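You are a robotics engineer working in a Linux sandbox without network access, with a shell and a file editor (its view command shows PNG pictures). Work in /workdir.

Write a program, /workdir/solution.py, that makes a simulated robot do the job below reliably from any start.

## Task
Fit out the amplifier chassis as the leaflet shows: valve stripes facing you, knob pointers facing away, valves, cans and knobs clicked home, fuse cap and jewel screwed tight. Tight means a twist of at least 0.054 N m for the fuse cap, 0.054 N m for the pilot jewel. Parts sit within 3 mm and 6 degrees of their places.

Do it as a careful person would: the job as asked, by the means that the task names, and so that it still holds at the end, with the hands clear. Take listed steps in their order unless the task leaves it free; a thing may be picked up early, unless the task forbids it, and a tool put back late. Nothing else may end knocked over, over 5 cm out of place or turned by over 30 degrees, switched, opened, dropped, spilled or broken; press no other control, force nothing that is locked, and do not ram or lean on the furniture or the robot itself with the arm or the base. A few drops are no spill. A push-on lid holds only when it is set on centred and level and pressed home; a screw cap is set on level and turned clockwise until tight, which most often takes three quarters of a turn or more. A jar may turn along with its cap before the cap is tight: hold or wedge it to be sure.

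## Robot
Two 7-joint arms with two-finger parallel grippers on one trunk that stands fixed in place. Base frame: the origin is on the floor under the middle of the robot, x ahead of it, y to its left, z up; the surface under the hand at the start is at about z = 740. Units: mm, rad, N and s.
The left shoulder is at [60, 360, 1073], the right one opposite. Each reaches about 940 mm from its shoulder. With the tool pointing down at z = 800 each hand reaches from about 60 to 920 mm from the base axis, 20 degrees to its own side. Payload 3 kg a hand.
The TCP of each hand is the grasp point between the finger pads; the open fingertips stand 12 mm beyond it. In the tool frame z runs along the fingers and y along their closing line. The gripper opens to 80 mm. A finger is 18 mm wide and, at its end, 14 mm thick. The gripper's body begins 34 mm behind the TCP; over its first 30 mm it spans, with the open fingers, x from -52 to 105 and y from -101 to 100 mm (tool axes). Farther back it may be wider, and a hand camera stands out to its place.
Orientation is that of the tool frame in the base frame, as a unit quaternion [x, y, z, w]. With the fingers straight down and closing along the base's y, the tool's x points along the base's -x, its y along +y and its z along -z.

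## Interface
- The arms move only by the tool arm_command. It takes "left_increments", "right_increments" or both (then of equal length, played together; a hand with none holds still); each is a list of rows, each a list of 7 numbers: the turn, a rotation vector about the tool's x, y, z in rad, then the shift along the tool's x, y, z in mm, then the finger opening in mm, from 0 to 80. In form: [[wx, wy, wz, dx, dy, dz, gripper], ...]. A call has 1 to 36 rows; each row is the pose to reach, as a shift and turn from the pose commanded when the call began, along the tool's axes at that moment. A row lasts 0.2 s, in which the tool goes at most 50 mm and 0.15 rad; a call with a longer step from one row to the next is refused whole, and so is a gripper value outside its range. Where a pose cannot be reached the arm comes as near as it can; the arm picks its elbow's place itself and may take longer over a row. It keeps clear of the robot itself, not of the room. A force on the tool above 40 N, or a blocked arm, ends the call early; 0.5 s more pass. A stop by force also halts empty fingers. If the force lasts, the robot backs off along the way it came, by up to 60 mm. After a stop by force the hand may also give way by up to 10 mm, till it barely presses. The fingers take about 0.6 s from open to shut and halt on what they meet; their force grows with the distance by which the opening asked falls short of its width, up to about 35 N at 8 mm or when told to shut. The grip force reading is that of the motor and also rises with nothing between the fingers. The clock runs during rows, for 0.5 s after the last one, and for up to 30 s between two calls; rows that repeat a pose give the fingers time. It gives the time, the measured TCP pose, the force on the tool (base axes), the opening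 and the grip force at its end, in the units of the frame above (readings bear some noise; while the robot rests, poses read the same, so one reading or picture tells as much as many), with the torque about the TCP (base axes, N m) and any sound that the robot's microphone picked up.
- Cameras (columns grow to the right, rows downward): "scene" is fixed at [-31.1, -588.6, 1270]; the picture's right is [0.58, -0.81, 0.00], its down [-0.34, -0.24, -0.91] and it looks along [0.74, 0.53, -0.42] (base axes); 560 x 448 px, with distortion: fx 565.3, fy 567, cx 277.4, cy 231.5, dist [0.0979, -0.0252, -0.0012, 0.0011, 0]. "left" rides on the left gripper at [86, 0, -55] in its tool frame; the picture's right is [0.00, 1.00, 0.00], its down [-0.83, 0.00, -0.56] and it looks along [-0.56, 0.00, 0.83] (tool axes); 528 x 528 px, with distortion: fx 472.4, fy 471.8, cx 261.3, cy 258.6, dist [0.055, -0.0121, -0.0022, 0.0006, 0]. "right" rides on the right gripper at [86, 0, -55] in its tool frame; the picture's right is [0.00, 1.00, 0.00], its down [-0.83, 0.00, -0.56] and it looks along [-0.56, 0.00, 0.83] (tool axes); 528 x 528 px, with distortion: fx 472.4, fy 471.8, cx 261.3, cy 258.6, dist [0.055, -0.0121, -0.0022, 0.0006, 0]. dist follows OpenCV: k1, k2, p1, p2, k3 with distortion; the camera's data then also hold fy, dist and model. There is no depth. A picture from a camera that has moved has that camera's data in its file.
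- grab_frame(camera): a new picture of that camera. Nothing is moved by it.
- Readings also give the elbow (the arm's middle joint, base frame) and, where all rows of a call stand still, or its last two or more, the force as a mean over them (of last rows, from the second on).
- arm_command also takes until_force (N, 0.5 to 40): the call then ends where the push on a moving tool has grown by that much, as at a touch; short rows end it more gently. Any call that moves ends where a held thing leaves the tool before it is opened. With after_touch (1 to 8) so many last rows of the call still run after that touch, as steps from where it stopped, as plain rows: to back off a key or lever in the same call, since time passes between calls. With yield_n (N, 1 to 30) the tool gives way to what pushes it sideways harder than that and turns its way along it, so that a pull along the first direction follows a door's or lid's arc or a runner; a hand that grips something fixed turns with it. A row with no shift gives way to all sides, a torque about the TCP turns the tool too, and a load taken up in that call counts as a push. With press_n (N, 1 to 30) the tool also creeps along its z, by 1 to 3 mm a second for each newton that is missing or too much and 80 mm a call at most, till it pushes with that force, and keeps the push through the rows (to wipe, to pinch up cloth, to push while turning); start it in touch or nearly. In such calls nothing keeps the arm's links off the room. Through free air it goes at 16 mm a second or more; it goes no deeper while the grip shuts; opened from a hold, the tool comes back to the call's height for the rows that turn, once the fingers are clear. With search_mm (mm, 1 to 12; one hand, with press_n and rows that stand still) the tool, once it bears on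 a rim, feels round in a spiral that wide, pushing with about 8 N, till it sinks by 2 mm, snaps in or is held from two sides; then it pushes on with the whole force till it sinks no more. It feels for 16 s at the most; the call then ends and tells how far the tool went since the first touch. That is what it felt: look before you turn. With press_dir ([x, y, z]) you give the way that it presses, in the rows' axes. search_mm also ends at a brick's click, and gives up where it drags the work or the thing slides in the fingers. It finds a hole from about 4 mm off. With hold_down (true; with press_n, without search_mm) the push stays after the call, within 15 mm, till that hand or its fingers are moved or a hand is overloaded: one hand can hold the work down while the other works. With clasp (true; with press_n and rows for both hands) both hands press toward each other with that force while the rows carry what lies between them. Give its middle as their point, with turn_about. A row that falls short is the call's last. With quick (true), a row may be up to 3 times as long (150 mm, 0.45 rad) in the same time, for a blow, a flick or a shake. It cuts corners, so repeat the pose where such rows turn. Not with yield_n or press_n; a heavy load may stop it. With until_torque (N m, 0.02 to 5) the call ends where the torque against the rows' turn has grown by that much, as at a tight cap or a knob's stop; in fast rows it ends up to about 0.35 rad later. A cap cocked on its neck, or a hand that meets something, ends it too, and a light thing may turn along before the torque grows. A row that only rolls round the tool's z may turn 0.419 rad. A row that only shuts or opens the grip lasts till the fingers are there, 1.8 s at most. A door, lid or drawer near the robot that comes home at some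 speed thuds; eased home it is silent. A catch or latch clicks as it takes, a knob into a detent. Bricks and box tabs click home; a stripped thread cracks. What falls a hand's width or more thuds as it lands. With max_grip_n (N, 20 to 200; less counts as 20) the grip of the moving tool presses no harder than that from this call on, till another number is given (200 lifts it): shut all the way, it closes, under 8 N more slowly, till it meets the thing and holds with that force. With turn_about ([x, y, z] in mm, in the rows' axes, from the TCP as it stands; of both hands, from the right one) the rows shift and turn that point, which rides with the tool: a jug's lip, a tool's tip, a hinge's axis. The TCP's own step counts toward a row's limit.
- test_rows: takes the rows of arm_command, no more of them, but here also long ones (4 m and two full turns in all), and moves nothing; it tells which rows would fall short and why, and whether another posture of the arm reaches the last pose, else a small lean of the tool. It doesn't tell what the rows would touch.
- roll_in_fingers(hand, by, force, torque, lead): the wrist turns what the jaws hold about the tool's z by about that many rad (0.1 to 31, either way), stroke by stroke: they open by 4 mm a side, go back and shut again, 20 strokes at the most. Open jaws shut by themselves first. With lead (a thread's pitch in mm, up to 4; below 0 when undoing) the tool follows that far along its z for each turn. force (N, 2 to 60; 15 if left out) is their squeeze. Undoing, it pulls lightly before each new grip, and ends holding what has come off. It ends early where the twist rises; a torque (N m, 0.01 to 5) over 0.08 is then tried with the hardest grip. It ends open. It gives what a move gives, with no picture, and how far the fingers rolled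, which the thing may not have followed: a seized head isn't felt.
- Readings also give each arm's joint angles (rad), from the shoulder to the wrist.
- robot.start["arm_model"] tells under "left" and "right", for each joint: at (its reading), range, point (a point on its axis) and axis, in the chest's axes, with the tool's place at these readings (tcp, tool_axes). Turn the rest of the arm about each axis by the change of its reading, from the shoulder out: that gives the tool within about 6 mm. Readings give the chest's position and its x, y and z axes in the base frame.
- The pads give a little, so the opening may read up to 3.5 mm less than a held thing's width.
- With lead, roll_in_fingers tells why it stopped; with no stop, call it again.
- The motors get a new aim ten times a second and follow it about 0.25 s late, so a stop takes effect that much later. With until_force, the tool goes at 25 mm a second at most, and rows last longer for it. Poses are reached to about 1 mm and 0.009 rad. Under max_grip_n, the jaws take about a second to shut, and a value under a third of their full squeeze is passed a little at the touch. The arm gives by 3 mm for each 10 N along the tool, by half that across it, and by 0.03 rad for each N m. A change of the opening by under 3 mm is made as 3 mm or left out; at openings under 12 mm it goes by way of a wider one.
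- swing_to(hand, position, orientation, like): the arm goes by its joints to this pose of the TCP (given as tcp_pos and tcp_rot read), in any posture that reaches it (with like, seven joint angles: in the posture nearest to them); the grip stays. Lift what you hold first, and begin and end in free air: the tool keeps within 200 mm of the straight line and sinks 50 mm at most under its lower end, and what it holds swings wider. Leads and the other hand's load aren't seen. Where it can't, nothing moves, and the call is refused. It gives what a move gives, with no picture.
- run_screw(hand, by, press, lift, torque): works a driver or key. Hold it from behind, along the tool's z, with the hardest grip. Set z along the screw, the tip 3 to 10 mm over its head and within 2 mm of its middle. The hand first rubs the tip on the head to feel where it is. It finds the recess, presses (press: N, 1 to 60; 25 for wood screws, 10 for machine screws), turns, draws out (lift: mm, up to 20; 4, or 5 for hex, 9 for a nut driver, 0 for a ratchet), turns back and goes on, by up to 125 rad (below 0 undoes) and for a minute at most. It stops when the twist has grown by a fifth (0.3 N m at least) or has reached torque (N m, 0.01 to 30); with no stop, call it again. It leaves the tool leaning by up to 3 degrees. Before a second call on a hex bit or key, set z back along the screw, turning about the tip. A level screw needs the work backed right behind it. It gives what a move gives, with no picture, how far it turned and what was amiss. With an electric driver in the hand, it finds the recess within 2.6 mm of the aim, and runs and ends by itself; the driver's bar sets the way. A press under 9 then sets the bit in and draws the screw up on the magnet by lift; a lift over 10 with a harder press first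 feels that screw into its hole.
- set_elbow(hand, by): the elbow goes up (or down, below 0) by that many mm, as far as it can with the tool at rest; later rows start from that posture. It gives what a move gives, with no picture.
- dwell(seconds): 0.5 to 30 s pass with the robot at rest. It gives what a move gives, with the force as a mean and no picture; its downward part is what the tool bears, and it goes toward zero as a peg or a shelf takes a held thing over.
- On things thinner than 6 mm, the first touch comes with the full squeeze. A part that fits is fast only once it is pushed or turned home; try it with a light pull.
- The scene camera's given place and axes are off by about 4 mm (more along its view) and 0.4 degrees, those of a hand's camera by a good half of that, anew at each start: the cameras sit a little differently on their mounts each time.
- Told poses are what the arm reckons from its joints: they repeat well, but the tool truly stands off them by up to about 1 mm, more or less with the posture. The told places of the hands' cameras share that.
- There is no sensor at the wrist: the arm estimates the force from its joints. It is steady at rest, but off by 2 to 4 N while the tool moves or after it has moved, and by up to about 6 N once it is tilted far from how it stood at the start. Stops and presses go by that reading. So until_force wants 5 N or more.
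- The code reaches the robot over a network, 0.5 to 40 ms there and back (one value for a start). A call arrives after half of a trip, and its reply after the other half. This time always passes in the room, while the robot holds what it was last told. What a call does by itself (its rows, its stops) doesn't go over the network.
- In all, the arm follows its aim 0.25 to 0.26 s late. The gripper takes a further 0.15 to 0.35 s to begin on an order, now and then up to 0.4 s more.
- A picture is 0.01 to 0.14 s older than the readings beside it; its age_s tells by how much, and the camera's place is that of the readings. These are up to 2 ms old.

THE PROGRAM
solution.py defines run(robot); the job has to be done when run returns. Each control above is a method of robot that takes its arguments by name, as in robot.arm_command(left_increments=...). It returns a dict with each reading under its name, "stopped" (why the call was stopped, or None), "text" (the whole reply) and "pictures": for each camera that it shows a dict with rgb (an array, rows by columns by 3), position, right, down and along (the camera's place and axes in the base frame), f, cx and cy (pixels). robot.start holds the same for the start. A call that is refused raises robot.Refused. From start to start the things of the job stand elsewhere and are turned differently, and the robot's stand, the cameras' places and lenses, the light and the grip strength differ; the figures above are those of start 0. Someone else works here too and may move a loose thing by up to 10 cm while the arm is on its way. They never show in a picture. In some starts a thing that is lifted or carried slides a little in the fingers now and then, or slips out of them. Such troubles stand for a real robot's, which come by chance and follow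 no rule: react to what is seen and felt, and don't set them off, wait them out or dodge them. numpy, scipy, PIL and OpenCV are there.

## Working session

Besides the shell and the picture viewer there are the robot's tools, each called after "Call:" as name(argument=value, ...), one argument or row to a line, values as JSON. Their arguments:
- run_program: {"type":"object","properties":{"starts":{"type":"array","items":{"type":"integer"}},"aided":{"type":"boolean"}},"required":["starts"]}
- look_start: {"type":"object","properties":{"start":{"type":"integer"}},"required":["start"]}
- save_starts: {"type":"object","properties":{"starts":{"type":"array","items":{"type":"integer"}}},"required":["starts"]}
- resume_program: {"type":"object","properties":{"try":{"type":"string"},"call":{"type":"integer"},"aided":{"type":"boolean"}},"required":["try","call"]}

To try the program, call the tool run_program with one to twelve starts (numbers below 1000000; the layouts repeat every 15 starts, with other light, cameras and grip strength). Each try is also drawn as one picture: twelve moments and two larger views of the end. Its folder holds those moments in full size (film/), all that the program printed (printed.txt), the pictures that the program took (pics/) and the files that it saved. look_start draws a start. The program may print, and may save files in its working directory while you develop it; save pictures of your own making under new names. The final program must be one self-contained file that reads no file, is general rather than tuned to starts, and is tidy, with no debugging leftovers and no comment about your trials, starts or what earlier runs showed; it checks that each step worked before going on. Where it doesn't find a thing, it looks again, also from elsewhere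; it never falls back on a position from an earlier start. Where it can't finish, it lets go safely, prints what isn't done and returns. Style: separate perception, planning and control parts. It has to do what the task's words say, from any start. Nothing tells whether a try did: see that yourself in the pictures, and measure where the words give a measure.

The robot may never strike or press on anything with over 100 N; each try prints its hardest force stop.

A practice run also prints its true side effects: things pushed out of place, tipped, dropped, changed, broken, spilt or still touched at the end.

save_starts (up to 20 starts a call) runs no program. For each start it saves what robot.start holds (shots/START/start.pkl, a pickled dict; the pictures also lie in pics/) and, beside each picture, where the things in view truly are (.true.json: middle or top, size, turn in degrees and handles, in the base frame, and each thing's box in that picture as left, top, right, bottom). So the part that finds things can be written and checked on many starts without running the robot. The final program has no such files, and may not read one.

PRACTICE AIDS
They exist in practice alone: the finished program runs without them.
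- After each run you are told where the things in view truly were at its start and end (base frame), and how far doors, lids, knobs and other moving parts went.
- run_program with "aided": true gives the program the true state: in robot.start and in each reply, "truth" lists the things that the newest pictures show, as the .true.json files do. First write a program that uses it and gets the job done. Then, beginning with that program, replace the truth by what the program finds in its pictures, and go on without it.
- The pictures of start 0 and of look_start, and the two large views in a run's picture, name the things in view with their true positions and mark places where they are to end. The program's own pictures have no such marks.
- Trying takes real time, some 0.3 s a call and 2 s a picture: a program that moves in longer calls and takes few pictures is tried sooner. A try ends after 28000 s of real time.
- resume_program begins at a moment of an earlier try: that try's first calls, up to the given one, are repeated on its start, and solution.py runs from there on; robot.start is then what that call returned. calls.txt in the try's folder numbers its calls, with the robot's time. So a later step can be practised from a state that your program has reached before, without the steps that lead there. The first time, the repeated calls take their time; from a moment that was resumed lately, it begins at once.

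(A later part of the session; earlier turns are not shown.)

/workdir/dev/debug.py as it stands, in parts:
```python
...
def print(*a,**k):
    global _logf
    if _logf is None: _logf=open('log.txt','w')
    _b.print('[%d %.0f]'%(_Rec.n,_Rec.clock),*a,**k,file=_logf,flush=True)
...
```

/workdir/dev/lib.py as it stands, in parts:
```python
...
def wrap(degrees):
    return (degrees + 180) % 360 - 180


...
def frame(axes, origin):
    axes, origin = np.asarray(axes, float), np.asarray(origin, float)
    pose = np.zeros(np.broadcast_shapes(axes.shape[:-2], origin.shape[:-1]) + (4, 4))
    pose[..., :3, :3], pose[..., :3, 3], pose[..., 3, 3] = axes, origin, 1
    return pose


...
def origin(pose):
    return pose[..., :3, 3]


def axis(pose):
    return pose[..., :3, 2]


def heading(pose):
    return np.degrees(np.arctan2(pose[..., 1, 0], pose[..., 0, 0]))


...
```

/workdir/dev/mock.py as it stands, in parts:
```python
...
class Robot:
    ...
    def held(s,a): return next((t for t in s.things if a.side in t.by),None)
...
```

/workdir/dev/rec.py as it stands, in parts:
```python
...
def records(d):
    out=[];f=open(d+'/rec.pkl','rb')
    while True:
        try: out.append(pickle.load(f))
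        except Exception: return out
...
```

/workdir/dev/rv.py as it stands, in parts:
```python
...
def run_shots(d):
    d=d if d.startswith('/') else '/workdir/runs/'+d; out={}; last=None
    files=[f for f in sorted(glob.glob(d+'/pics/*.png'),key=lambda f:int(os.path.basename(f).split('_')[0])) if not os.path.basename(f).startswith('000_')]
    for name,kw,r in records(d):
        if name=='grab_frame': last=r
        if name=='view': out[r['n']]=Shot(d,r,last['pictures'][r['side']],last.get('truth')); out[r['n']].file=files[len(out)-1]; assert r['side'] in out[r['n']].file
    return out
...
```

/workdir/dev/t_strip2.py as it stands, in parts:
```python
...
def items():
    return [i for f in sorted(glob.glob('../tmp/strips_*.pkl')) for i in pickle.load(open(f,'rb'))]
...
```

```bash
cd /workdir/dev; export OMP_NUM_THREADS=1; cat > t_click3.py <<'EOF'
from rv import *
import sys
np.set_printoptions(precision=1,suppress=True,linewidth=200)
for run,lo,hi in (('020_start146',344,374),('019_start134',411,440),('020_start142',384,393)):
    S=run_shots(run); s=S[lo]; R=[r for r in records('/workdir/runs/'+run)[1:] if 'refused' not in r[2]]; print(run)
    for k in range(lo,hi):
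        name,kw,r=R[k-1]; sd=s.side
        if sd+'_tcp_pos' not in r: continue
        T=s.base@frame(Rotation.from_quat(r[sd+'_tcp_rot']).as_matrix(),r[sd+'_tcp_pos']); P=T@s.held[0][2]
        print(k,name[:4],{a:b for a,b in kw.items() if a in('press_n','until_force')},'tip',origin(P),'tilt',np.degrees(axis(P)[:2]),'yaw %.1f'%wrap(heading(P)-180),'F',np.array(r[sd+'_force']),'op',r[sd+'_opening'],r[sd+'_finger_force'],(r['stopped'] or '')[:30])
EOF
python3 t_click3.py; rm -f ../tmp/m.png; python3 rv.py 528 2 020_start146 344 366 019_start134 411 433
```

```text
020_start146
345 arm_ {} tip [-10.7 140.1  17.8] tilt [0.2 0. ] yaw -0.3 F [-2.1 -0.7 -1.3] op 27.4 32.7 
346 arm_ {} tip [ -9.8 140.   18.1] tilt [0.2 0. ] yaw -0.3 F [-2.1 -1.5 -0.2] op 27.4 32.5 
347 arm_ {} tip [-10.1 138.6  16.5] tilt [0.2 0. ] yaw -0.3 F [-2.4 -0.6 -1.3] op 27.4 32.4 
348 arm_ {'until_force': 7} tip [ -8.9 139.3  10.6] tilt [0.2 0. ] yaw -0.2 F [-0.4 -1.5 -1.5] op 27.4 32.4 stopped in row 5 (left hand): 
349 arm_ {'until_force': 7} tip [ -8.8 139.3  11. ] tilt [-0.2  0.1] yaw -0.6 F [ 0.6 -2.6 -0.9] op 27.4 32.5 stopped in row 3 (left hand): 
350 arm_ {'press_n': 26} tip [ -6.5 138.2   6.4] tilt [-0.4  0.2] yaw -0.2 F [-3.6 -1.1 26.8] op 27.2 32.4 
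351 arm_ {'until_force': 5} tip [ -6.6 138.3   6.5] tilt [-0.7  0.4] yaw -0.0 F [ 1.9 -2.5  9.3] op 27.2 32.6 
352 arm_ {'press_n': 14} tip [ -7.  138.9   5.7] tilt [-0.3  0.5] yaw -0.3 F [-1.1 -0.8 14.7] op 27.4 32.9 
353 arm_ {'until_force': 5} tip [ -6.9 138.7   5.8] tilt [-0.7  0.7] yaw -0.3 F [ 2.7 -1.9  4.9] op 27.4 32.8 
354 arm_ {} tip [ -6.9 138.9   5.8] tilt [-0.8  0.7] yaw -0.4 F [-0.3 -1.5 -1.1] op 35.4 0.1 
355 arm_ {} tip [ -7.1 138.5   5.9] tilt [-0.6  0.8] yaw -0.4 F [-0.7 -2.2 -1.2] op 27.4 32.6 
356 arm_ {'press_n': 30} tip [ -3.9 137.7   4.5] tilt [-0.3  0.6] yaw -0.1 F [-2.2 -0.7 28.6] op 27.4 33.2 
357 arm_ {'until_force': 5} tip [ -3.8 137.8   5.2] tilt [-0.6  0.8] yaw 0.2 F [-1.9 -0.7 -0.4] op 27.4 32.9 stopped in row 5 (left hand): 
358 arm_ {'press_n': 14} tip [ -1.5 137.2   4.4] tilt [-0.9  0.5] yaw -0.5 F [-1.3  0.1 11.7] op 27.4 32.9 
359 arm_ {'until_force': 5} tip [ -1.8 137.3   4.5] tilt [-1.   0.6] yaw -0.4 F [-0.1  0.5  5.3] op 27.4 33.3 
360 arm_ {} tip [ -2.  137.2   4.6] tilt [-1.   0.6] yaw -0.5 F [-1.4 -1.3 -1.6] op 35.4 0.0 
361 arm_ {} tip [ -2.  137.1   4.7] tilt [-1.   0.6] yaw -0.5 F [-1.4 -1.3 -1.5] op 27.4 33.1 
362 arm_ {'press_n': 30} tip [  1.2 135.5   3.3] tilt [-1.   0.9] yaw 0.3 F [-3.  -1.4 30.7] op 27.4 32.9 
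363 arm_ {'until_force': 5} tip [  1.1 135.6   3.4] tilt [-1.3  1. ] yaw 0.3 F [ 1.2 -2.5  9.7] op 27.4 32.9 
364 arm_ {} tip [ -2.2 136.9  18.3] tilt [-0.7  0.7] yaw 0.1 F [-0.6 -0.6 -3.9] op 27.4 33.2 
365 arm_ {} tip [ -9.2 140.4  25.6] tilt [-0.  -0.2] yaw -0.3 F [ 0.9 -2.4 -1.7] op 27.4 33.0 
367 arm_ {} tip [ -0.7 136.2  16.3] tilt [-6.2  2.6] yaw 0.8 F [-0.2 -0.8 -0.8] op 27.4 33.2 
368 arm_ {} tip [ -0.8 136.1  16.3] tilt [-6.3  2.6] yaw 0.7 F [-0.5 -1.1 -0.4] op 27.4 33.2 
369 arm_ {} tip [  0.4 136.   17.2] tilt [-6.4  2.2] yaw 0.6 F [-1.3 -0.4 -1.2] op 27.4 33.4 
370 arm_ {'until_force': 7} tip [  0.5 135.8   8.4] tilt [-6.3  2.6] yaw 0.8 F [-0.9 -1.  -1.2] op 27.4 33.5 stopped in row 6 (left hand): 
371 arm_ {'until_force': 7} tip [  0.4 136.2   7.5] tilt [-6.3  2.2] yaw 1.0 F [ 0.3 -1.3 -1.3] op 27.4 33.7 stopped in row 3 (left hand): 
372 arm_ {'press_n': 26} tip [  0.8 135.7  -1. ] tilt [-6.5  2.4] yaw 1.1 F [-7.7  0.1 25.9] op 27.4 33.2 
373 arm_ {'until_force': 5} tip [  0.8 135.8  -1. ] tilt [-6.6  2.4] yaw 1.1 F [-1.8 -1.7  8.3] op 27.4 33.7 
019_start134
412 arm_ {} tip [-10.7 141.   16.4] tilt [ 0.8 -0.2] yaw 0.9 F [2.1 0.8 2.8] op 28.2 33.5 
413 arm_ {} tip [-10.5 139.6  17.5] tilt [1.  0.1] yaw 1.4 F [1.5 0.  2.7] op 28.2 33.1 
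414 arm_ {} tip [-11.1 141.3  17. ] tilt [ 1.1 -0.2] yaw 1.4 F [ 0.9 -0.5  1.3] op 28.2 32.7 
415 arm_ {'until_force': 7} tip [-10.2 140.2   8.1] tilt [ 0.9 -0.2] yaw 0.9 F [1.3 0.6 1.5] op 28.2 33.2 stopped in row 6 (right hand):
416 arm_ {'until_force': 7} tip [ -9.9 140.2   7.6] tilt [ 0.8 -0.2] yaw 0.9 F [2.5 0.5 0.5] op 28.2 32.6 stopped in row 3 (right hand):
417 arm_ {'press_n': 26} tip [ -6.4 141.9   4.8] tilt [ 0.2 -0.5] yaw 0.9 F [ 0.9 -4.3 26.5] op 28.2 32.7 
418 arm_ {'until_force': 5} tip [ -6.5 141.8   4.9] tilt [ 0.1 -0.7] yaw 0.9 F [4.2 0.1 9.8] op 28.2 32.4 
419 arm_ {'press_n': 14} tip [ -7.5 141.5   4.8] tilt [ 0.7 -0.3] yaw 0.8 F [ 1.3 -1.1 15.3] op 28.2 33.2 
420 arm_ {'until_force': 5} tip [ -7.5 141.5   4.8] tilt [ 0.6 -0.4] yaw 0.8 F [3.7 1.5 5.4] op 28.2 33.0 
421 arm_ {} tip [ -7.5 141.5   5. ] tilt [ 0.6 -0.4] yaw 0.7 F [1.1 0.2 1.6] op 35.2 0.2 
422 arm_ {} tip [ -7.4 141.2   5. ] tilt [ 0.6 -0.4] yaw 0.7 F [ 1.2 -0.4  1.6] op 28.2 33.2 
423 arm_ {'press_n': 30} tip [ -3.9 142.8   3.4] tilt [ 0.4 -0.3] yaw 1.2 F [ 0.6 -4.1 30.5] op 28.2 33.2 
424 arm_ {'until_force': 5} tip [ -4.6 142.6   3.7] tilt [ 0.4 -0.5] yaw 1.0 F [ 4.   0.7 11.3] op 28.2 33.2 
425 arm_ {'press_n': 14} tip [ -6.2 141.7   3.3] tilt [ 0.7 -0.3] yaw 0.5 F [ 3.  -2.2 13.8] op 28.3 32.5 
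426 arm_ {'until_force': 5} tip [ -6.3 141.7   3.4] tilt [ 0.7 -0.3] yaw 0.5 F [ 4.2 -0.7  4.8] op 28.2 32.8 
427 arm_ {} tip [ -8.6 141.4   1.9] tilt [ 1.2 -0.2] yaw 1.0 F [ 1.2 -0.2  2.2] op 35.2 0.1 
428 arm_ {} tip [ -8.5 141.6   2. ] tilt [ 1.2 -0.2] yaw 1.2 F [1.1 0.8 2.4] op 28.5 33.4 
429 arm_ {'press_n': 30} tip [ -5.2 142.7   0.3] tilt [ 0.9 -0.5] yaw 1.0 F [ 0.8 -3.7 30.6] op 28.5 33.5 
430 arm_ {'until_force': 5} tip [ -4.9 142.7   0.3] tilt [ 0.6 -0.5] yaw 1.0 F [ 5.1 -0.6 10. ] op 28.5 33.0 
431 arm_ {} tip [ -8.5 141.4  19.8] tilt [ 1.2 -0.2] yaw 1.0 F [ 1.3 -0.3 -0.6] op 28.5 33.3 
432 arm_ {} tip [ -9.6 140.8  25.5] tilt [0.7 0.1] yaw 1.0 F [1.7 0.1 1.4] op 28.5 32.5 
434 arm_ {} tip [ -6.8 142.2  16.1] tilt [-3.4 -2.2] yaw 1.2 F [1.2 0.4 1.9] op 28.5 33.4 
435 arm_ {} tip [ -6.2 142.6  14.9] tilt [-3.2 -2.2] yaw 1.1 F [1.  0.5 2.1] op 28.5 32.9 
436 arm_ {} tip [ -6.1 142.5  14.7] tilt [-3.6 -1.8] yaw 0.9 F [ 0.  -1.   1.5] op 28.5 32.9 
437 arm_ {'until_force': 7} tip [ -5.2 142.5   5.5] tilt [-3.6 -2.5] yaw 0.9 F [1.8 0.  1.6] op 28.5 32.5 stopped in row 7 (right hand):
438 arm_ {'until_force': 7} tip [ -5.3 142.4   5.4] tilt [-3.5 -2.2] yaw 1.0 F [2.9 0.8 2.2] op 28.5 33.0 stopped in row 4 (right hand):
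439 arm_ {'press_n': 26} tip [ -5.  142.6  -3.9] tilt [-3.4 -2.1] yaw 1.0 F [-0.2 -2.3 25.4] op 28.5 32.9 
020_start142
385 arm_ {} tip [-11.2 140.4  17.2] tilt [0.6 0.3] yaw 0.1 F [0.2 1.2 0.7] op 28.6 32.8 
386 arm_ {} tip [-10.  139.9  17.8] tilt [ 0.7 -0.2] yaw 0.1 F [0.1 1.2 1. ] op 28.6 31.6 
387 arm_ {} tip [-10.  139.9  18. ] tilt [ 0.7 -0.2] yaw 0.6 F [0.3 1.  0.2] op 28.6 31.8 
388 arm_ {'until_force': 7} tip [-10.6 140.5  10.3] tilt [0.6 0.1] yaw 0.2 F [-0.4  1.1  1.2] op 28.6 31.7 stopped in row 6 (right hand):
389 arm_ {'until_force': 7} tip [-10.5 139.9   6.8] tilt [0.5 0. ] yaw 0.3 F [ 0.3  1.9 -0.2] op 28.6 31.7 stopped in row 4 (right hand):
390 arm_ {'until_force': 7} tip [-10.5 140.    6.6] tilt [0.5 0. ] yaw 0.3 F [-0.1  1.3 -0.1] op 28.6 31.9 stopped in row 3 (right hand):
391 arm_ {'press_n': 26} tip [ -8.6 141.1   1. ] tilt [ 0.  -0.2] yaw 0.2 F [-6.5 -4.6 26.4] op 28.6 31.8 
392 arm_ {'until_force': 5} tip [ -8.5 141.    1. ] tilt [-0.1 -0.4] yaw 0.2 F [-3.1 -1.1 13. ] op 28.6 32.4 
```

View /workdir/tmp/m.png

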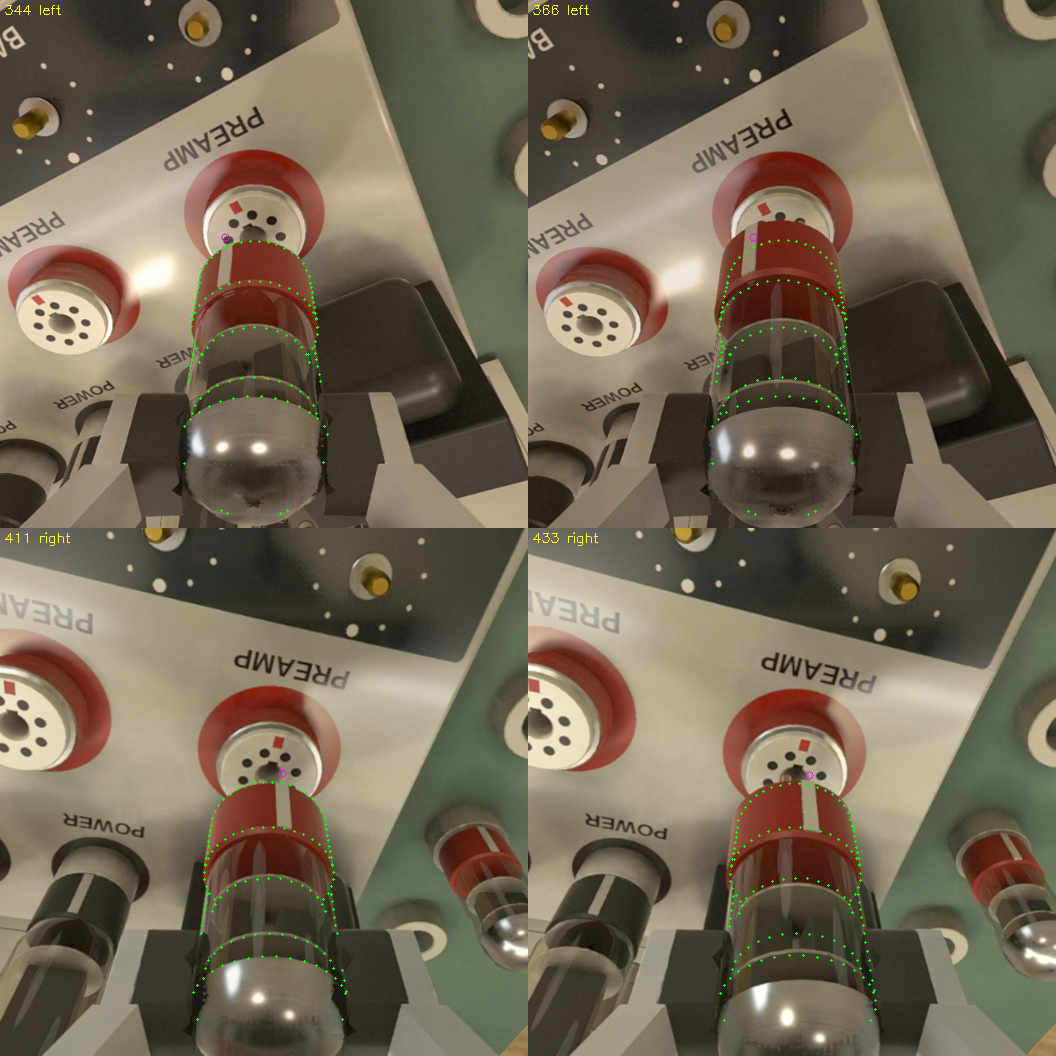

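```bash
cd /workdir/dev; wc -l src/*; cat src/50_control.py
```

```text
    18 src/00_head.py
   203 src/10_geometry.py
   166 src/20_model.py
   170 src/30_view.py
   278 src/32_fit.py
   309 src/34_find.py
   148 src/36_marks.py
   108 src/38_scene.py
   248 src/40_planning.py
   246 src/42_grasps.py
   137 src/44_moves.py
   141 src/50_control.py
   162 src/55_bench.py
   271 src/60_skills.py
   127 src/70_task.py
  2732 total


# =============================================================================
# Control: one arm
# =============================================================================

class Trouble(Exception):
    """A step did not work out."""


class Lost(Trouble):
    """A part is not where it was thought to be."""


class Arm:
    """One arm with its gripper and camera."""

    MOST_ROWS = 36
    GIVE = 0.35         # mm by which the arm gives way to each newton along the tool

    def __init__(self, robot, side):
        self.robot, self.side, self.reading = robot, side, robot.start
        self.base, self.jaws, self.mount, self.mat_tone = np.eye(4), WIDE_OPEN, CAMERA, None
        self.chain, self.part, self.sounds = None, None, []
        self.failed = []        # poses at which steps for the present seat have gone wrong
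        self.stalls = 0         # tries to park it since that last worked
        self.reckon_from(np.eye(4))

    def reckon_from(self, place):
        """Makes this pose the origin of all poses that the arm takes and tells."""
        start = self.robot.start
        self.base = inverse(place) @ self.base
        chest = frame(np.array(start["chest axes"], float).T, start["chest position"])
        self.chain = Chain(start["arm_model"][self.side], self.base @ chest)

    def read(self, name):
        return np.array(self.reading[f"{self.side}_{name}"], float)

    @property
    def pose(self):
        return self.base @ frame(Rotation.from_quat(self.read("tcp_rot")).as_matrix(), self.read("tcp_pos"))

    @property
    def joints(self):
        return self.read("joint angles")

    @property
    def opening(self):
        return float(self.read("opening"))

    @property
    def force(self):
        return self.base[:3, :3] @ self.read("force")

    def send(self, control, **arguments):
        try:
            self.reading = control(**arguments)
        except self.robot.Refused as refusal:
            raise Trouble(f"a move of the {self.side} arm was refused: {refusal}") from refusal
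        self.sounds += [line for line in self.reading["text"].splitlines() if line.startswith("heard")]
        if self.part and not self.jaws and (not self.grips(self.part.kind) or "left the tool" in (self.reading["stopped"] or "")):
            kind, self.part = self.part.kind, None
            self.set_jaws(kind.width + PLAY)
            raise Lost(f"the {kind.name} left the {self.side} hand")

    def grips(self, kind):
        """Whether the shut jaws stand as far apart as a part of this kind is wide."""
        widest = np.hypot(kind.width, kind.length) if kind.family == "small" else kind.width + 4
        return max(kind.width - 8, 2.0) < self.opening < widest

    def raise_elbow(self):
        """Brings the elbow, which strays as the hand moves about, back to its highest place."""
        highest = self.chain.solve(self.pose[None], self.joints, rewind=False)[0][0]
        rise = np.diff(self.chain.forward(np.array([self.joints, highest]))[1][:, 3, 2])[0]
        if rise > 8:
            before, t0 = self.pose, self.reading.get("clock", 0)  #D
            self.send(self.robot.set_elbow, hand=self.side, by=float(rise + 5))
            print('elbow', self.side, 'rise %.0f' % rise, 'off', np.round(self.joints - highest, 2).tolist(), 'moved', np.round(gap(before, self.pose), 2).tolist())  #D

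    def command(self, poses, **options):
        """Sends one row for each pose; tells whether all of them ran."""
        for first in range(0, len(poses), self.MOST_ROWS):
            chunk = poses[first:first + self.MOST_ROWS]
            steps = inverse(self.pose) @ chunk
            rows = np.c_[rotation_vector(steps), origin(steps), np.full(len(chunk), self.jaws)]
            self.send(self.robot.arm_command, **{f"{self.side}_increments": rows.tolist()}, **options)
            distance, angle = gap(chunk[-1], self.pose)
            if self.reading["stopped"] or distance > 12 or angle > 4:
                return False
        return True

    def follow(self, path, speed=40.0, turn_speed=7.0, **options):
        """Goes through the poses of a path after its first, which is about where the tool is."""
        return self.command(paced(np.r_[[self.pose], path[1:]], speed, turn_speed), **options)

    def move(self, goal, speed=40.0, turn_speed=7.0, **options):
        return self.follow(np.array([self.pose, goal]), speed, turn_speed, **options)

    def reach(self, goal, speed=15.0, within=0.25):
        """Moves to a pose in free air, and trims what is left over."""
        for _ in range(3):
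            distance, angle = gap(self.pose, goal)
            if (distance < within and angle < within) or not self.move(goal, speed, 5.0):
                break
        return gap(self.pose, goal)[0] < 2.5

    def feel(self, goal, force, speed=5.0):
        """Moves towards a pose until something is in the way, and tells how far short of it that was."""
        for _ in range(4):
            before = gap(self.pose, goal)[0]
            if self.move(goal, speed, until_force=force) or before - gap(self.pose, goal)[0] < 1.0:
                break
        return gap(self.pose, goal)[0]

    def swing_to(self, goal):
        """Goes to a pose by the joints, into about the posture of the start."""
        goal = inverse(self.base) @ goal
        self.send(self.robot.swing_to, hand=self.side, position=origin(goal).tolist(),
                  orientation=Rotation.from_matrix(goal[:3, :3]).as_quat().tolist(), like=self.chain.home.tolist())

    def stay(self, rows=1, **options):
        return self.command(np.array([self.pose] * rows), **options)

    def set_jaws(self, opening, **options):
        self.jaws = float(min(opening, WIDE_OPEN))
        self.stay(**options)

    def press(self, force, path=None, **options):
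        """Pushes straight down, standing or along a path, and then takes the load off again."""
        path = np.array([self.pose] * 8) if path is None else path
        self.command(path, press_n=force, press_dir=(-self.pose[2, :3]).tolist(), **options)
        print('   pressing', self.force, np.round(self.read("wrist_torque"), 2).tolist())  #D
        self.move(shift(z=self.GIVE * np.clip(self.force[2], 0, force)) @ self.pose, 2.5, until_force=5)

    def resists_twist(self, torque):
        """Whether what is between the fingers holds against this clockwise twist; the jaws end open."""
        self.send(self.robot.roll_in_fingers, hand=self.side, by=0.15, force=20, torque=torque, lead=THREAD_PITCH)
        return "twist" in (self.reading["stopped"] or "")

    def picture(self):
        return self.robot.grab_frame(camera=self.side)["pictures"][self.side]
```

```bash
cd /workdir/dev; cat src/60_skills.py
```

```text
# =============================================================================
# Control: handling parts
# =============================================================================

class Hands:
    """The moves by which a part is picked up, shifted, passed on and put down."""

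    FAINT = 0.13            # edges that agree less than this with a picture are not those of the part
    SURE = 0.40             # how well they should agree with two pictures before a second hand takes hold

    def __init__(self, bench):
        self.bench, self.scene = bench, bench.scene

    def take(self, arm, part):
        """Shuts the jaws on a part."""
        arm.set_jaws(0, max_grip_n=200)
        print('take', arm.side, part.kind.name, 'opening', arm.opening)  #D
        if not arm.grips(part.kind):
            arm.failed.append(arm.pose)
            arm.set_jaws(max(arm.opening, part.kind.width) + 8)
            arm.move(arm.pose @ shift(z=-STANDOFF), 12)
            raise Trouble(f"the jaws did not shut on the {part.kind.name}")
        grip = inverse(arm.pose) @ part.pose
        arm.part, part.grip = part, grip if by_its_ends(grip) else squared(grip)
        if part.kind is FUSE and axis(part.grip)[2] > 0:    # it is the same either way up
            part.grip = upended(FUSE, part.grip)

    def let_go(self, arm, play=PLAY):
        part, arm.part = arm.part, None
        part.pose, part.grip = arm.pose @ part.grip, None
        arm.set_jaws(part.kind.width + play)
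        return part

    def check_grip(self, arm, *onlookers):
        """Measures how the part lies in the fingers, with the hand's own camera and those of other hands.

        Tells how well that agrees with the pictures, and whether they show the part's mark."""
        part, views = arm.part, [self.bench.view(each) for each in (arm, *onlookers)]
        grip, agreement = (part.grip, 0.0) if by_its_ends(part.grip) else fit_in_hand(part.kind, arm.pose, part.grip, views)
        print('grip', arm.side, len(views), 'agree %.2f' % agreement, 'moved', apply(grip, part.kind.middle) - apply(part.grip, part.kind.middle), '%.1f deg' % angle_between(axis(grip), axis(part.grip)), GRIP(grip))  #D
        if agreement > self.FAINT:
            part.grip = grip
        part.pose = arm.pose @ part.grip
        mark_shown = part.read_mark(views)
        TRUTH(self.bench, part)  #D
        return agreement, mark_shown

    def pick_up(self, pick):
        arm, part = pick.arm, pick.part
        self.bench.park(self.bench.other(arm))
        arm.set_jaws(pick.opening)
        self.bench.travel(arm, part.pose @ pick.grasp @ shift(z=-STANDOFF))
        view = self.bench.view(arm)
        neighbours = [solid for other in self.scene.loose if other is not part for solid in other.solids()]
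        pose, agreement = track(part.kind, part.pose, view, neighbours)
        colour = colour_score(part.kind, pose[None], [Colours(view)])[0][0]
        print('track agree %.2f colour %.2f' % (agreement, colour), 'moved', apply(pose, part.kind.middle) - part.middle)  #D
        if agreement + 0.5 * colour < 0.25:
            raise Trouble(f"the {part.kind.name} has been moved")
        part.pose = pose
        goal = pose @ pick.grasp
        arm.reach(goal @ shift(z=-STANDOFF + 12), within=0.5)
        short = arm.feel(goal, 9)
        print('descent short %.1f' % short)  #D
        if short > 3.5:
            arm.failed.append(goal)
            arm.move(goal @ shift(z=-STANDOFF), 12)
            raise Trouble(f"the fingers met something on their way to the {part.kind.name}")
        self.take(arm, part)
        self.scene.loose.remove(part)
        arm.follow(plan_lift(arm, self.scene.obstacles()), np.array([5, 10, 15]))
        self.check_grip(arm)

    def drag(self, arm, start, end):
        """Presses the shut fingertips on a part and draws it over the ground."""
        self.bench.park(self.bench.other(arm))
        arm.set_jaws(0)
        self.bench.travel(arm, shift(z=22) @ start)
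        arm.feel(shift(z=-8) @ start, 5, 4)
        down = (-arm.pose[2, :3]).tolist()
        arm.stay(3, press_n=5, press_dir=down)
        arm.move(shift(*origin(end) - origin(start)) @ arm.pose, 2, press_n=5, press_dir=down)
        arm.follow(shift(z=np.array([0, 4, 45])) @ arm.pose, np.array([1, 15]))

    def set_down(self, arm, effort=None):
        """Leaves the held part in the open, where it can be picked up in a better grasp."""
        self.bench.park(self.bench.other(arm))
        pose = plan_set_down(arm, self.bench.arms, self.scene.obstacles(), effort)
        if pose is None:
            raise Trouble(f"there is no room to set the {arm.part.kind.name} down")
        self.bench.travel(arm, shift(z=35) @ pose @ inverse(arm.part.grip))
        self.check_grip(arm)
        goal = pose @ turn(Z, heading(inverse(pose) @ arm.part.pose)) @ inverse(arm.part.grip)
        arm.reach(shift(z=20) @ goal, within=0.5)
        arm.feel(shift(z=-3) @ goal, 6, 3)
        self.scene.loose.append(self.let_go(arm))
        arm.move(arm.pose @ shift(z=-STANDOFF), 12)

    def meet(self, holder, guest, visits):
        """Brings the guest before the held part, for the first of the visits that can be made; returns that one."""
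        opening = holder.part.kind.width + PLAY
        guest.set_jaws(opening)
        for visit in visits[:10]:
            meetings = plan_meetings(holder, guest, visit, STANDOFF, opening, self.scene.obstacles())
            for hold, wait in itertools.islice(meetings, 3):
                try:
                    if max(gap(holder.pose, hold)) > 1:
                        room = clearance(hold[None], moving_points(holder), arm_solids(guest), 60)[0]
                        if room < 50 or gap(holder.pose, guest.pose)[0] < 200:
                            self.bench.park(guest)
                        self.bench.travel(holder, hold)
                    self.bench.travel(guest, wait)
                    return visit
                except Lost:
                    raise
                except Trouble:
                    import sys; print('meet:', sys.exc_info()[1])  #D
                    continue
        raise Trouble(f"the hands cannot meet at the {holder.part.kind.name}")

    def hand_over(self, holder, visits):
        """Passes the part to the other hand, unless what that hand sees of it calls for another plan."""
        guest, part = self.bench.other(holder), holder.part
        print('visits', [GRIP(inverse(v)) for v in visits[:3]])  #D
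        visit = self.meet(holder, guest, visits)
        planned = part.grip
        if self.check_grip(holder, guest)[0] < self.SURE - 0.03 * len(holder.failed):
            holder.failed.append(holder.pose)
            raise Trouble(f"the {part.kind.name} cannot be made out in the {holder.side} hand")
        distance, angle = gap(planned @ shift(*part.kind.middle), part.grip @ shift(*part.kind.middle))
        if distance > 6 or angle > 9 or share_part(part.kind, inverse(part.grip), visit[None])[0] < 2:
            return
        goal = part.pose @ visit
        guest.reach(goal @ shift(z=-STANDOFF + 10), within=0.5)
        if guest.feel(goal, 10) > 4:
            guest.failed.append(goal)
            guest.move(goal @ shift(z=-STANDOFF), 12)
            raise Trouble(f"the {guest.side} hand met something on its way to the {part.kind.name}")
        self.take(guest, part)
        holder.part = None
        holder.set_jaws(part.kind.width + PLAY)
        holder.move(holder.pose @ shift(z=-STANDOFF), 12)
        guest.stay()
        self.bench.park(holder)
        self.check_grip(guest)


class Fitter:
    """The moves by which a held part is made fast in its seat."""

    NUDGES = [(0, 0), (1, 0), (-1, 0), (0, 1), (0, -1), (2, 0), (-2, 0)]    # in units of the seat's play, x towards the camera
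    PUSH = 26               # N
    SCREW_GRIP = 26         # N; at this the fingers slip long before a thread strips
    TIGHT = 0.08            # N m

    def __init__(self, hands):
        self.hands, self.bench, self.scene, self.redone = hands, hands.bench, hands.scene, []

    @staticmethod
    def height(arm, seat):
        """How far the held part stands above its seat."""
        return origin(arm.pose @ arm.part.grip)[2] - origin(seat.pose)[2]

    def lift_out(self, arm, seat):
        arm.move(shift(z=seat.entry + 12 - self.height(arm, seat)) @ arm.pose, 5)

    def aim(self, arm, seat):
        """Measures the grip anew above a seat, and returns the tool pose that puts the part on it."""
        part, mark_shown = arm.part, self.hands.check_grip(arm)[1]
        goal = seat.pose @ turn(Z, 0 if seat.kind in MARKED else heading(part.pose)) @ inverse(part.grip)
        room = hand_room(goal[None], seat.kind.width + 6, self.scene.around(seat), floor=-1)[0]
        if room < -1 or not is_final(seat.kind, inverse(part.grip)) or (seat.kind in MARKED and not mark_shown):
            raise Trouble(f"the {seat.kind.name} has slid in the fingers")
        return goal

    def enter(self, arm, seat):
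        """Lowers the part until it rests in its seat, trying a little to each side if it does not go in."""
        for attempt, nudge_by in enumerate(self.NUDGES):
            goal = self.aim(arm, seat)
            goal = shift(*apply(turn(Z, heading(goal)), seat.play * np.array([*nudge_by, 0]))) @ goal
            if not arm.reach(shift(z=seat.entry + 4) @ goal, 6):
                self.lift_out(arm, seat)
                raise Trouble(f"the {arm.side} hand does not get the {seat.kind.name} over its seat")
            arm.feel(shift(z=-1.5) @ goal, 7, 3)
            print('touch at %.1f' % self.height(arm, seat), 'nudge', nudge_by, arm.force)  #D
            if seat.kind is FUSE and attempt > 2 and self.height(arm, seat) > seat.catch:
                arm.press(8, search_mm=2)
            if self.height(arm, seat) < seat.catch:
                return
            self.lift_out(arm, seat)
        raise Trouble(f"the {seat} does not go in")

    def push_home(self, arm, seat):
        """Presses the part until it clicks.  If it sticks, it is rocked about its axis, and gripped anew if it can stand."""
        arm.sounds.clear()
        about = shift(*origin(seat.pose))
        for rock in (0, 2.5, 5):
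            if rock:
                arm.press(14, about @ turn(Z, rock * np.sin(np.linspace(0, 2 * np.pi, 17))) @ inverse(about) @ arm.pose)
            if rock and self.height(arm, seat) < seat.entry - 7.5:
                arm.set_jaws(seat.kind.width + 4)
                arm.set_jaws(0)
            arm.press(30 if rock else self.PUSH)
            print('pressed', rock, 'to %.1f' % self.height(arm, seat), arm.sounds, arm.force)  #D
            if any("snap" in sound or "click" in sound for sound in arm.sounds):
                return
        self.lift_out(arm, seat)
        raise Trouble(f"the {seat} did not click")

    def screw_home(self, arm, seat, stroke):
        """Turns the part clockwise, stroke by stroke, and tells whether it came to hold against the twist asked for."""
        about = frame_along(Z, X, origin(arm.pose @ arm.part.grip))
        start, angles, turned = inverse(about) @ arm.pose, np.linspace(0, -stroke, stroke // 6 + 1), 0.0
        while turned < 2 * THREAD_TURN and len(angles) > 2:
            sunk = np.minimum(turned + angles[0] - angles, THREAD_TURN) / 360 * THREAD_PITCH
            path = about @ turn(Z, angles) @ shift(z=-sunk) @ start
            freest = 2 + twisting_room(path[2:], seat.kind, self.scene.around(seat)).argmax()
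            tight = turned >= THREAD_TURN and arm.move(path[freest], turn_speed=7.5) and arm.resists_twist(self.TIGHT)
            if tight:
                path = path[freest - 2:freest + 1]
            if not turned or arm.move(path[0], turn_speed=7.5):
                arm.set_jaws(0)
                arm.follow(path, turn_speed=7.5, max_grip_n=self.SCREW_GRIP)
                arm.set_jaws(seat.kind.width + 6.5)
                turned += np.ptp(angles)
            else:
                angles = angles[1:]     # the hand met something on its way back
            print('stroke to', turned, 'tight', tight, 'freest', freest, arm.force, arm.sounds)  #D
            if tight:
                return True
        return False

    def look_at_seat(self, arm, seat):
        """The part as the hand's camera shows it in its seat, and whether it is home and turned as it should be."""
        view = self.bench.view(arm)
        if seat.kind is FUSE and holder_is_empty(view):
            raise Lost("the fuse is not in its holder")
        pose, agreement = track(seat.kind, seat.pose, view, self.scene.installed())
        part = Part(seat.kind, pose)
        part.read_mark([view])
        off = inverse(seat.pose) @ part.pose
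        print('SEATED', seat, 'agree %.2f' % agreement, 'off', origin(off), 'tilt %.1f yaw %.1f' % (angle_between(axis(off), Z), heading(off)))  #D
        TRUTH(self.bench, part)  #D
        return part, agreement > 0.2 and origin(off)[2] < 2.2 and (not part.marked or abs(heading(off)) < 4.5)

    def install(self, arm, seat, tool, stroke):
        """Puts the held part on its seat, makes it fast, and checks it; one that sits badly is taken off again."""
        self.bench.park(self.bench.other(arm))
        self.bench.travel(arm, shift(z=seat.entry + 12) @ tool)
        self.enter(arm, seat)
        if seat.fastening == CLICKED:
            self.push_home(arm, seat)
        tight = seat.fastening == SCREWED and self.screw_home(arm, seat, stroke)
        part, seated = self.hands.let_go(arm, 8), arm.pose
        arm.follow(shift(z=np.array([0, 20, 50])) @ seated, np.array([6, 15]))
        seen, right = self.look_at_seat(arm, seat)
        if not (right or tight) and self.redone.count(seat) < 2:
            self.redone.append(seat)
            if seen.marked:
                part.roll(heading(inverse(part.pose) @ seen.pose))
            arm.feel(seated, 9)
            self.hands.take(arm, part)
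            self.lift_out(arm, seat)
            raise Trouble(f"the {seat} did not sit right")
        if not right:
            print(f"The {seat} could not be seen to sit right.")
        if seat.fastening == SCREWED and not tight:
            print(f"The {seat} could not be felt to be tight.")
        self.scene.fitted[seat] = Part(seat.kind, seat.pose)
```

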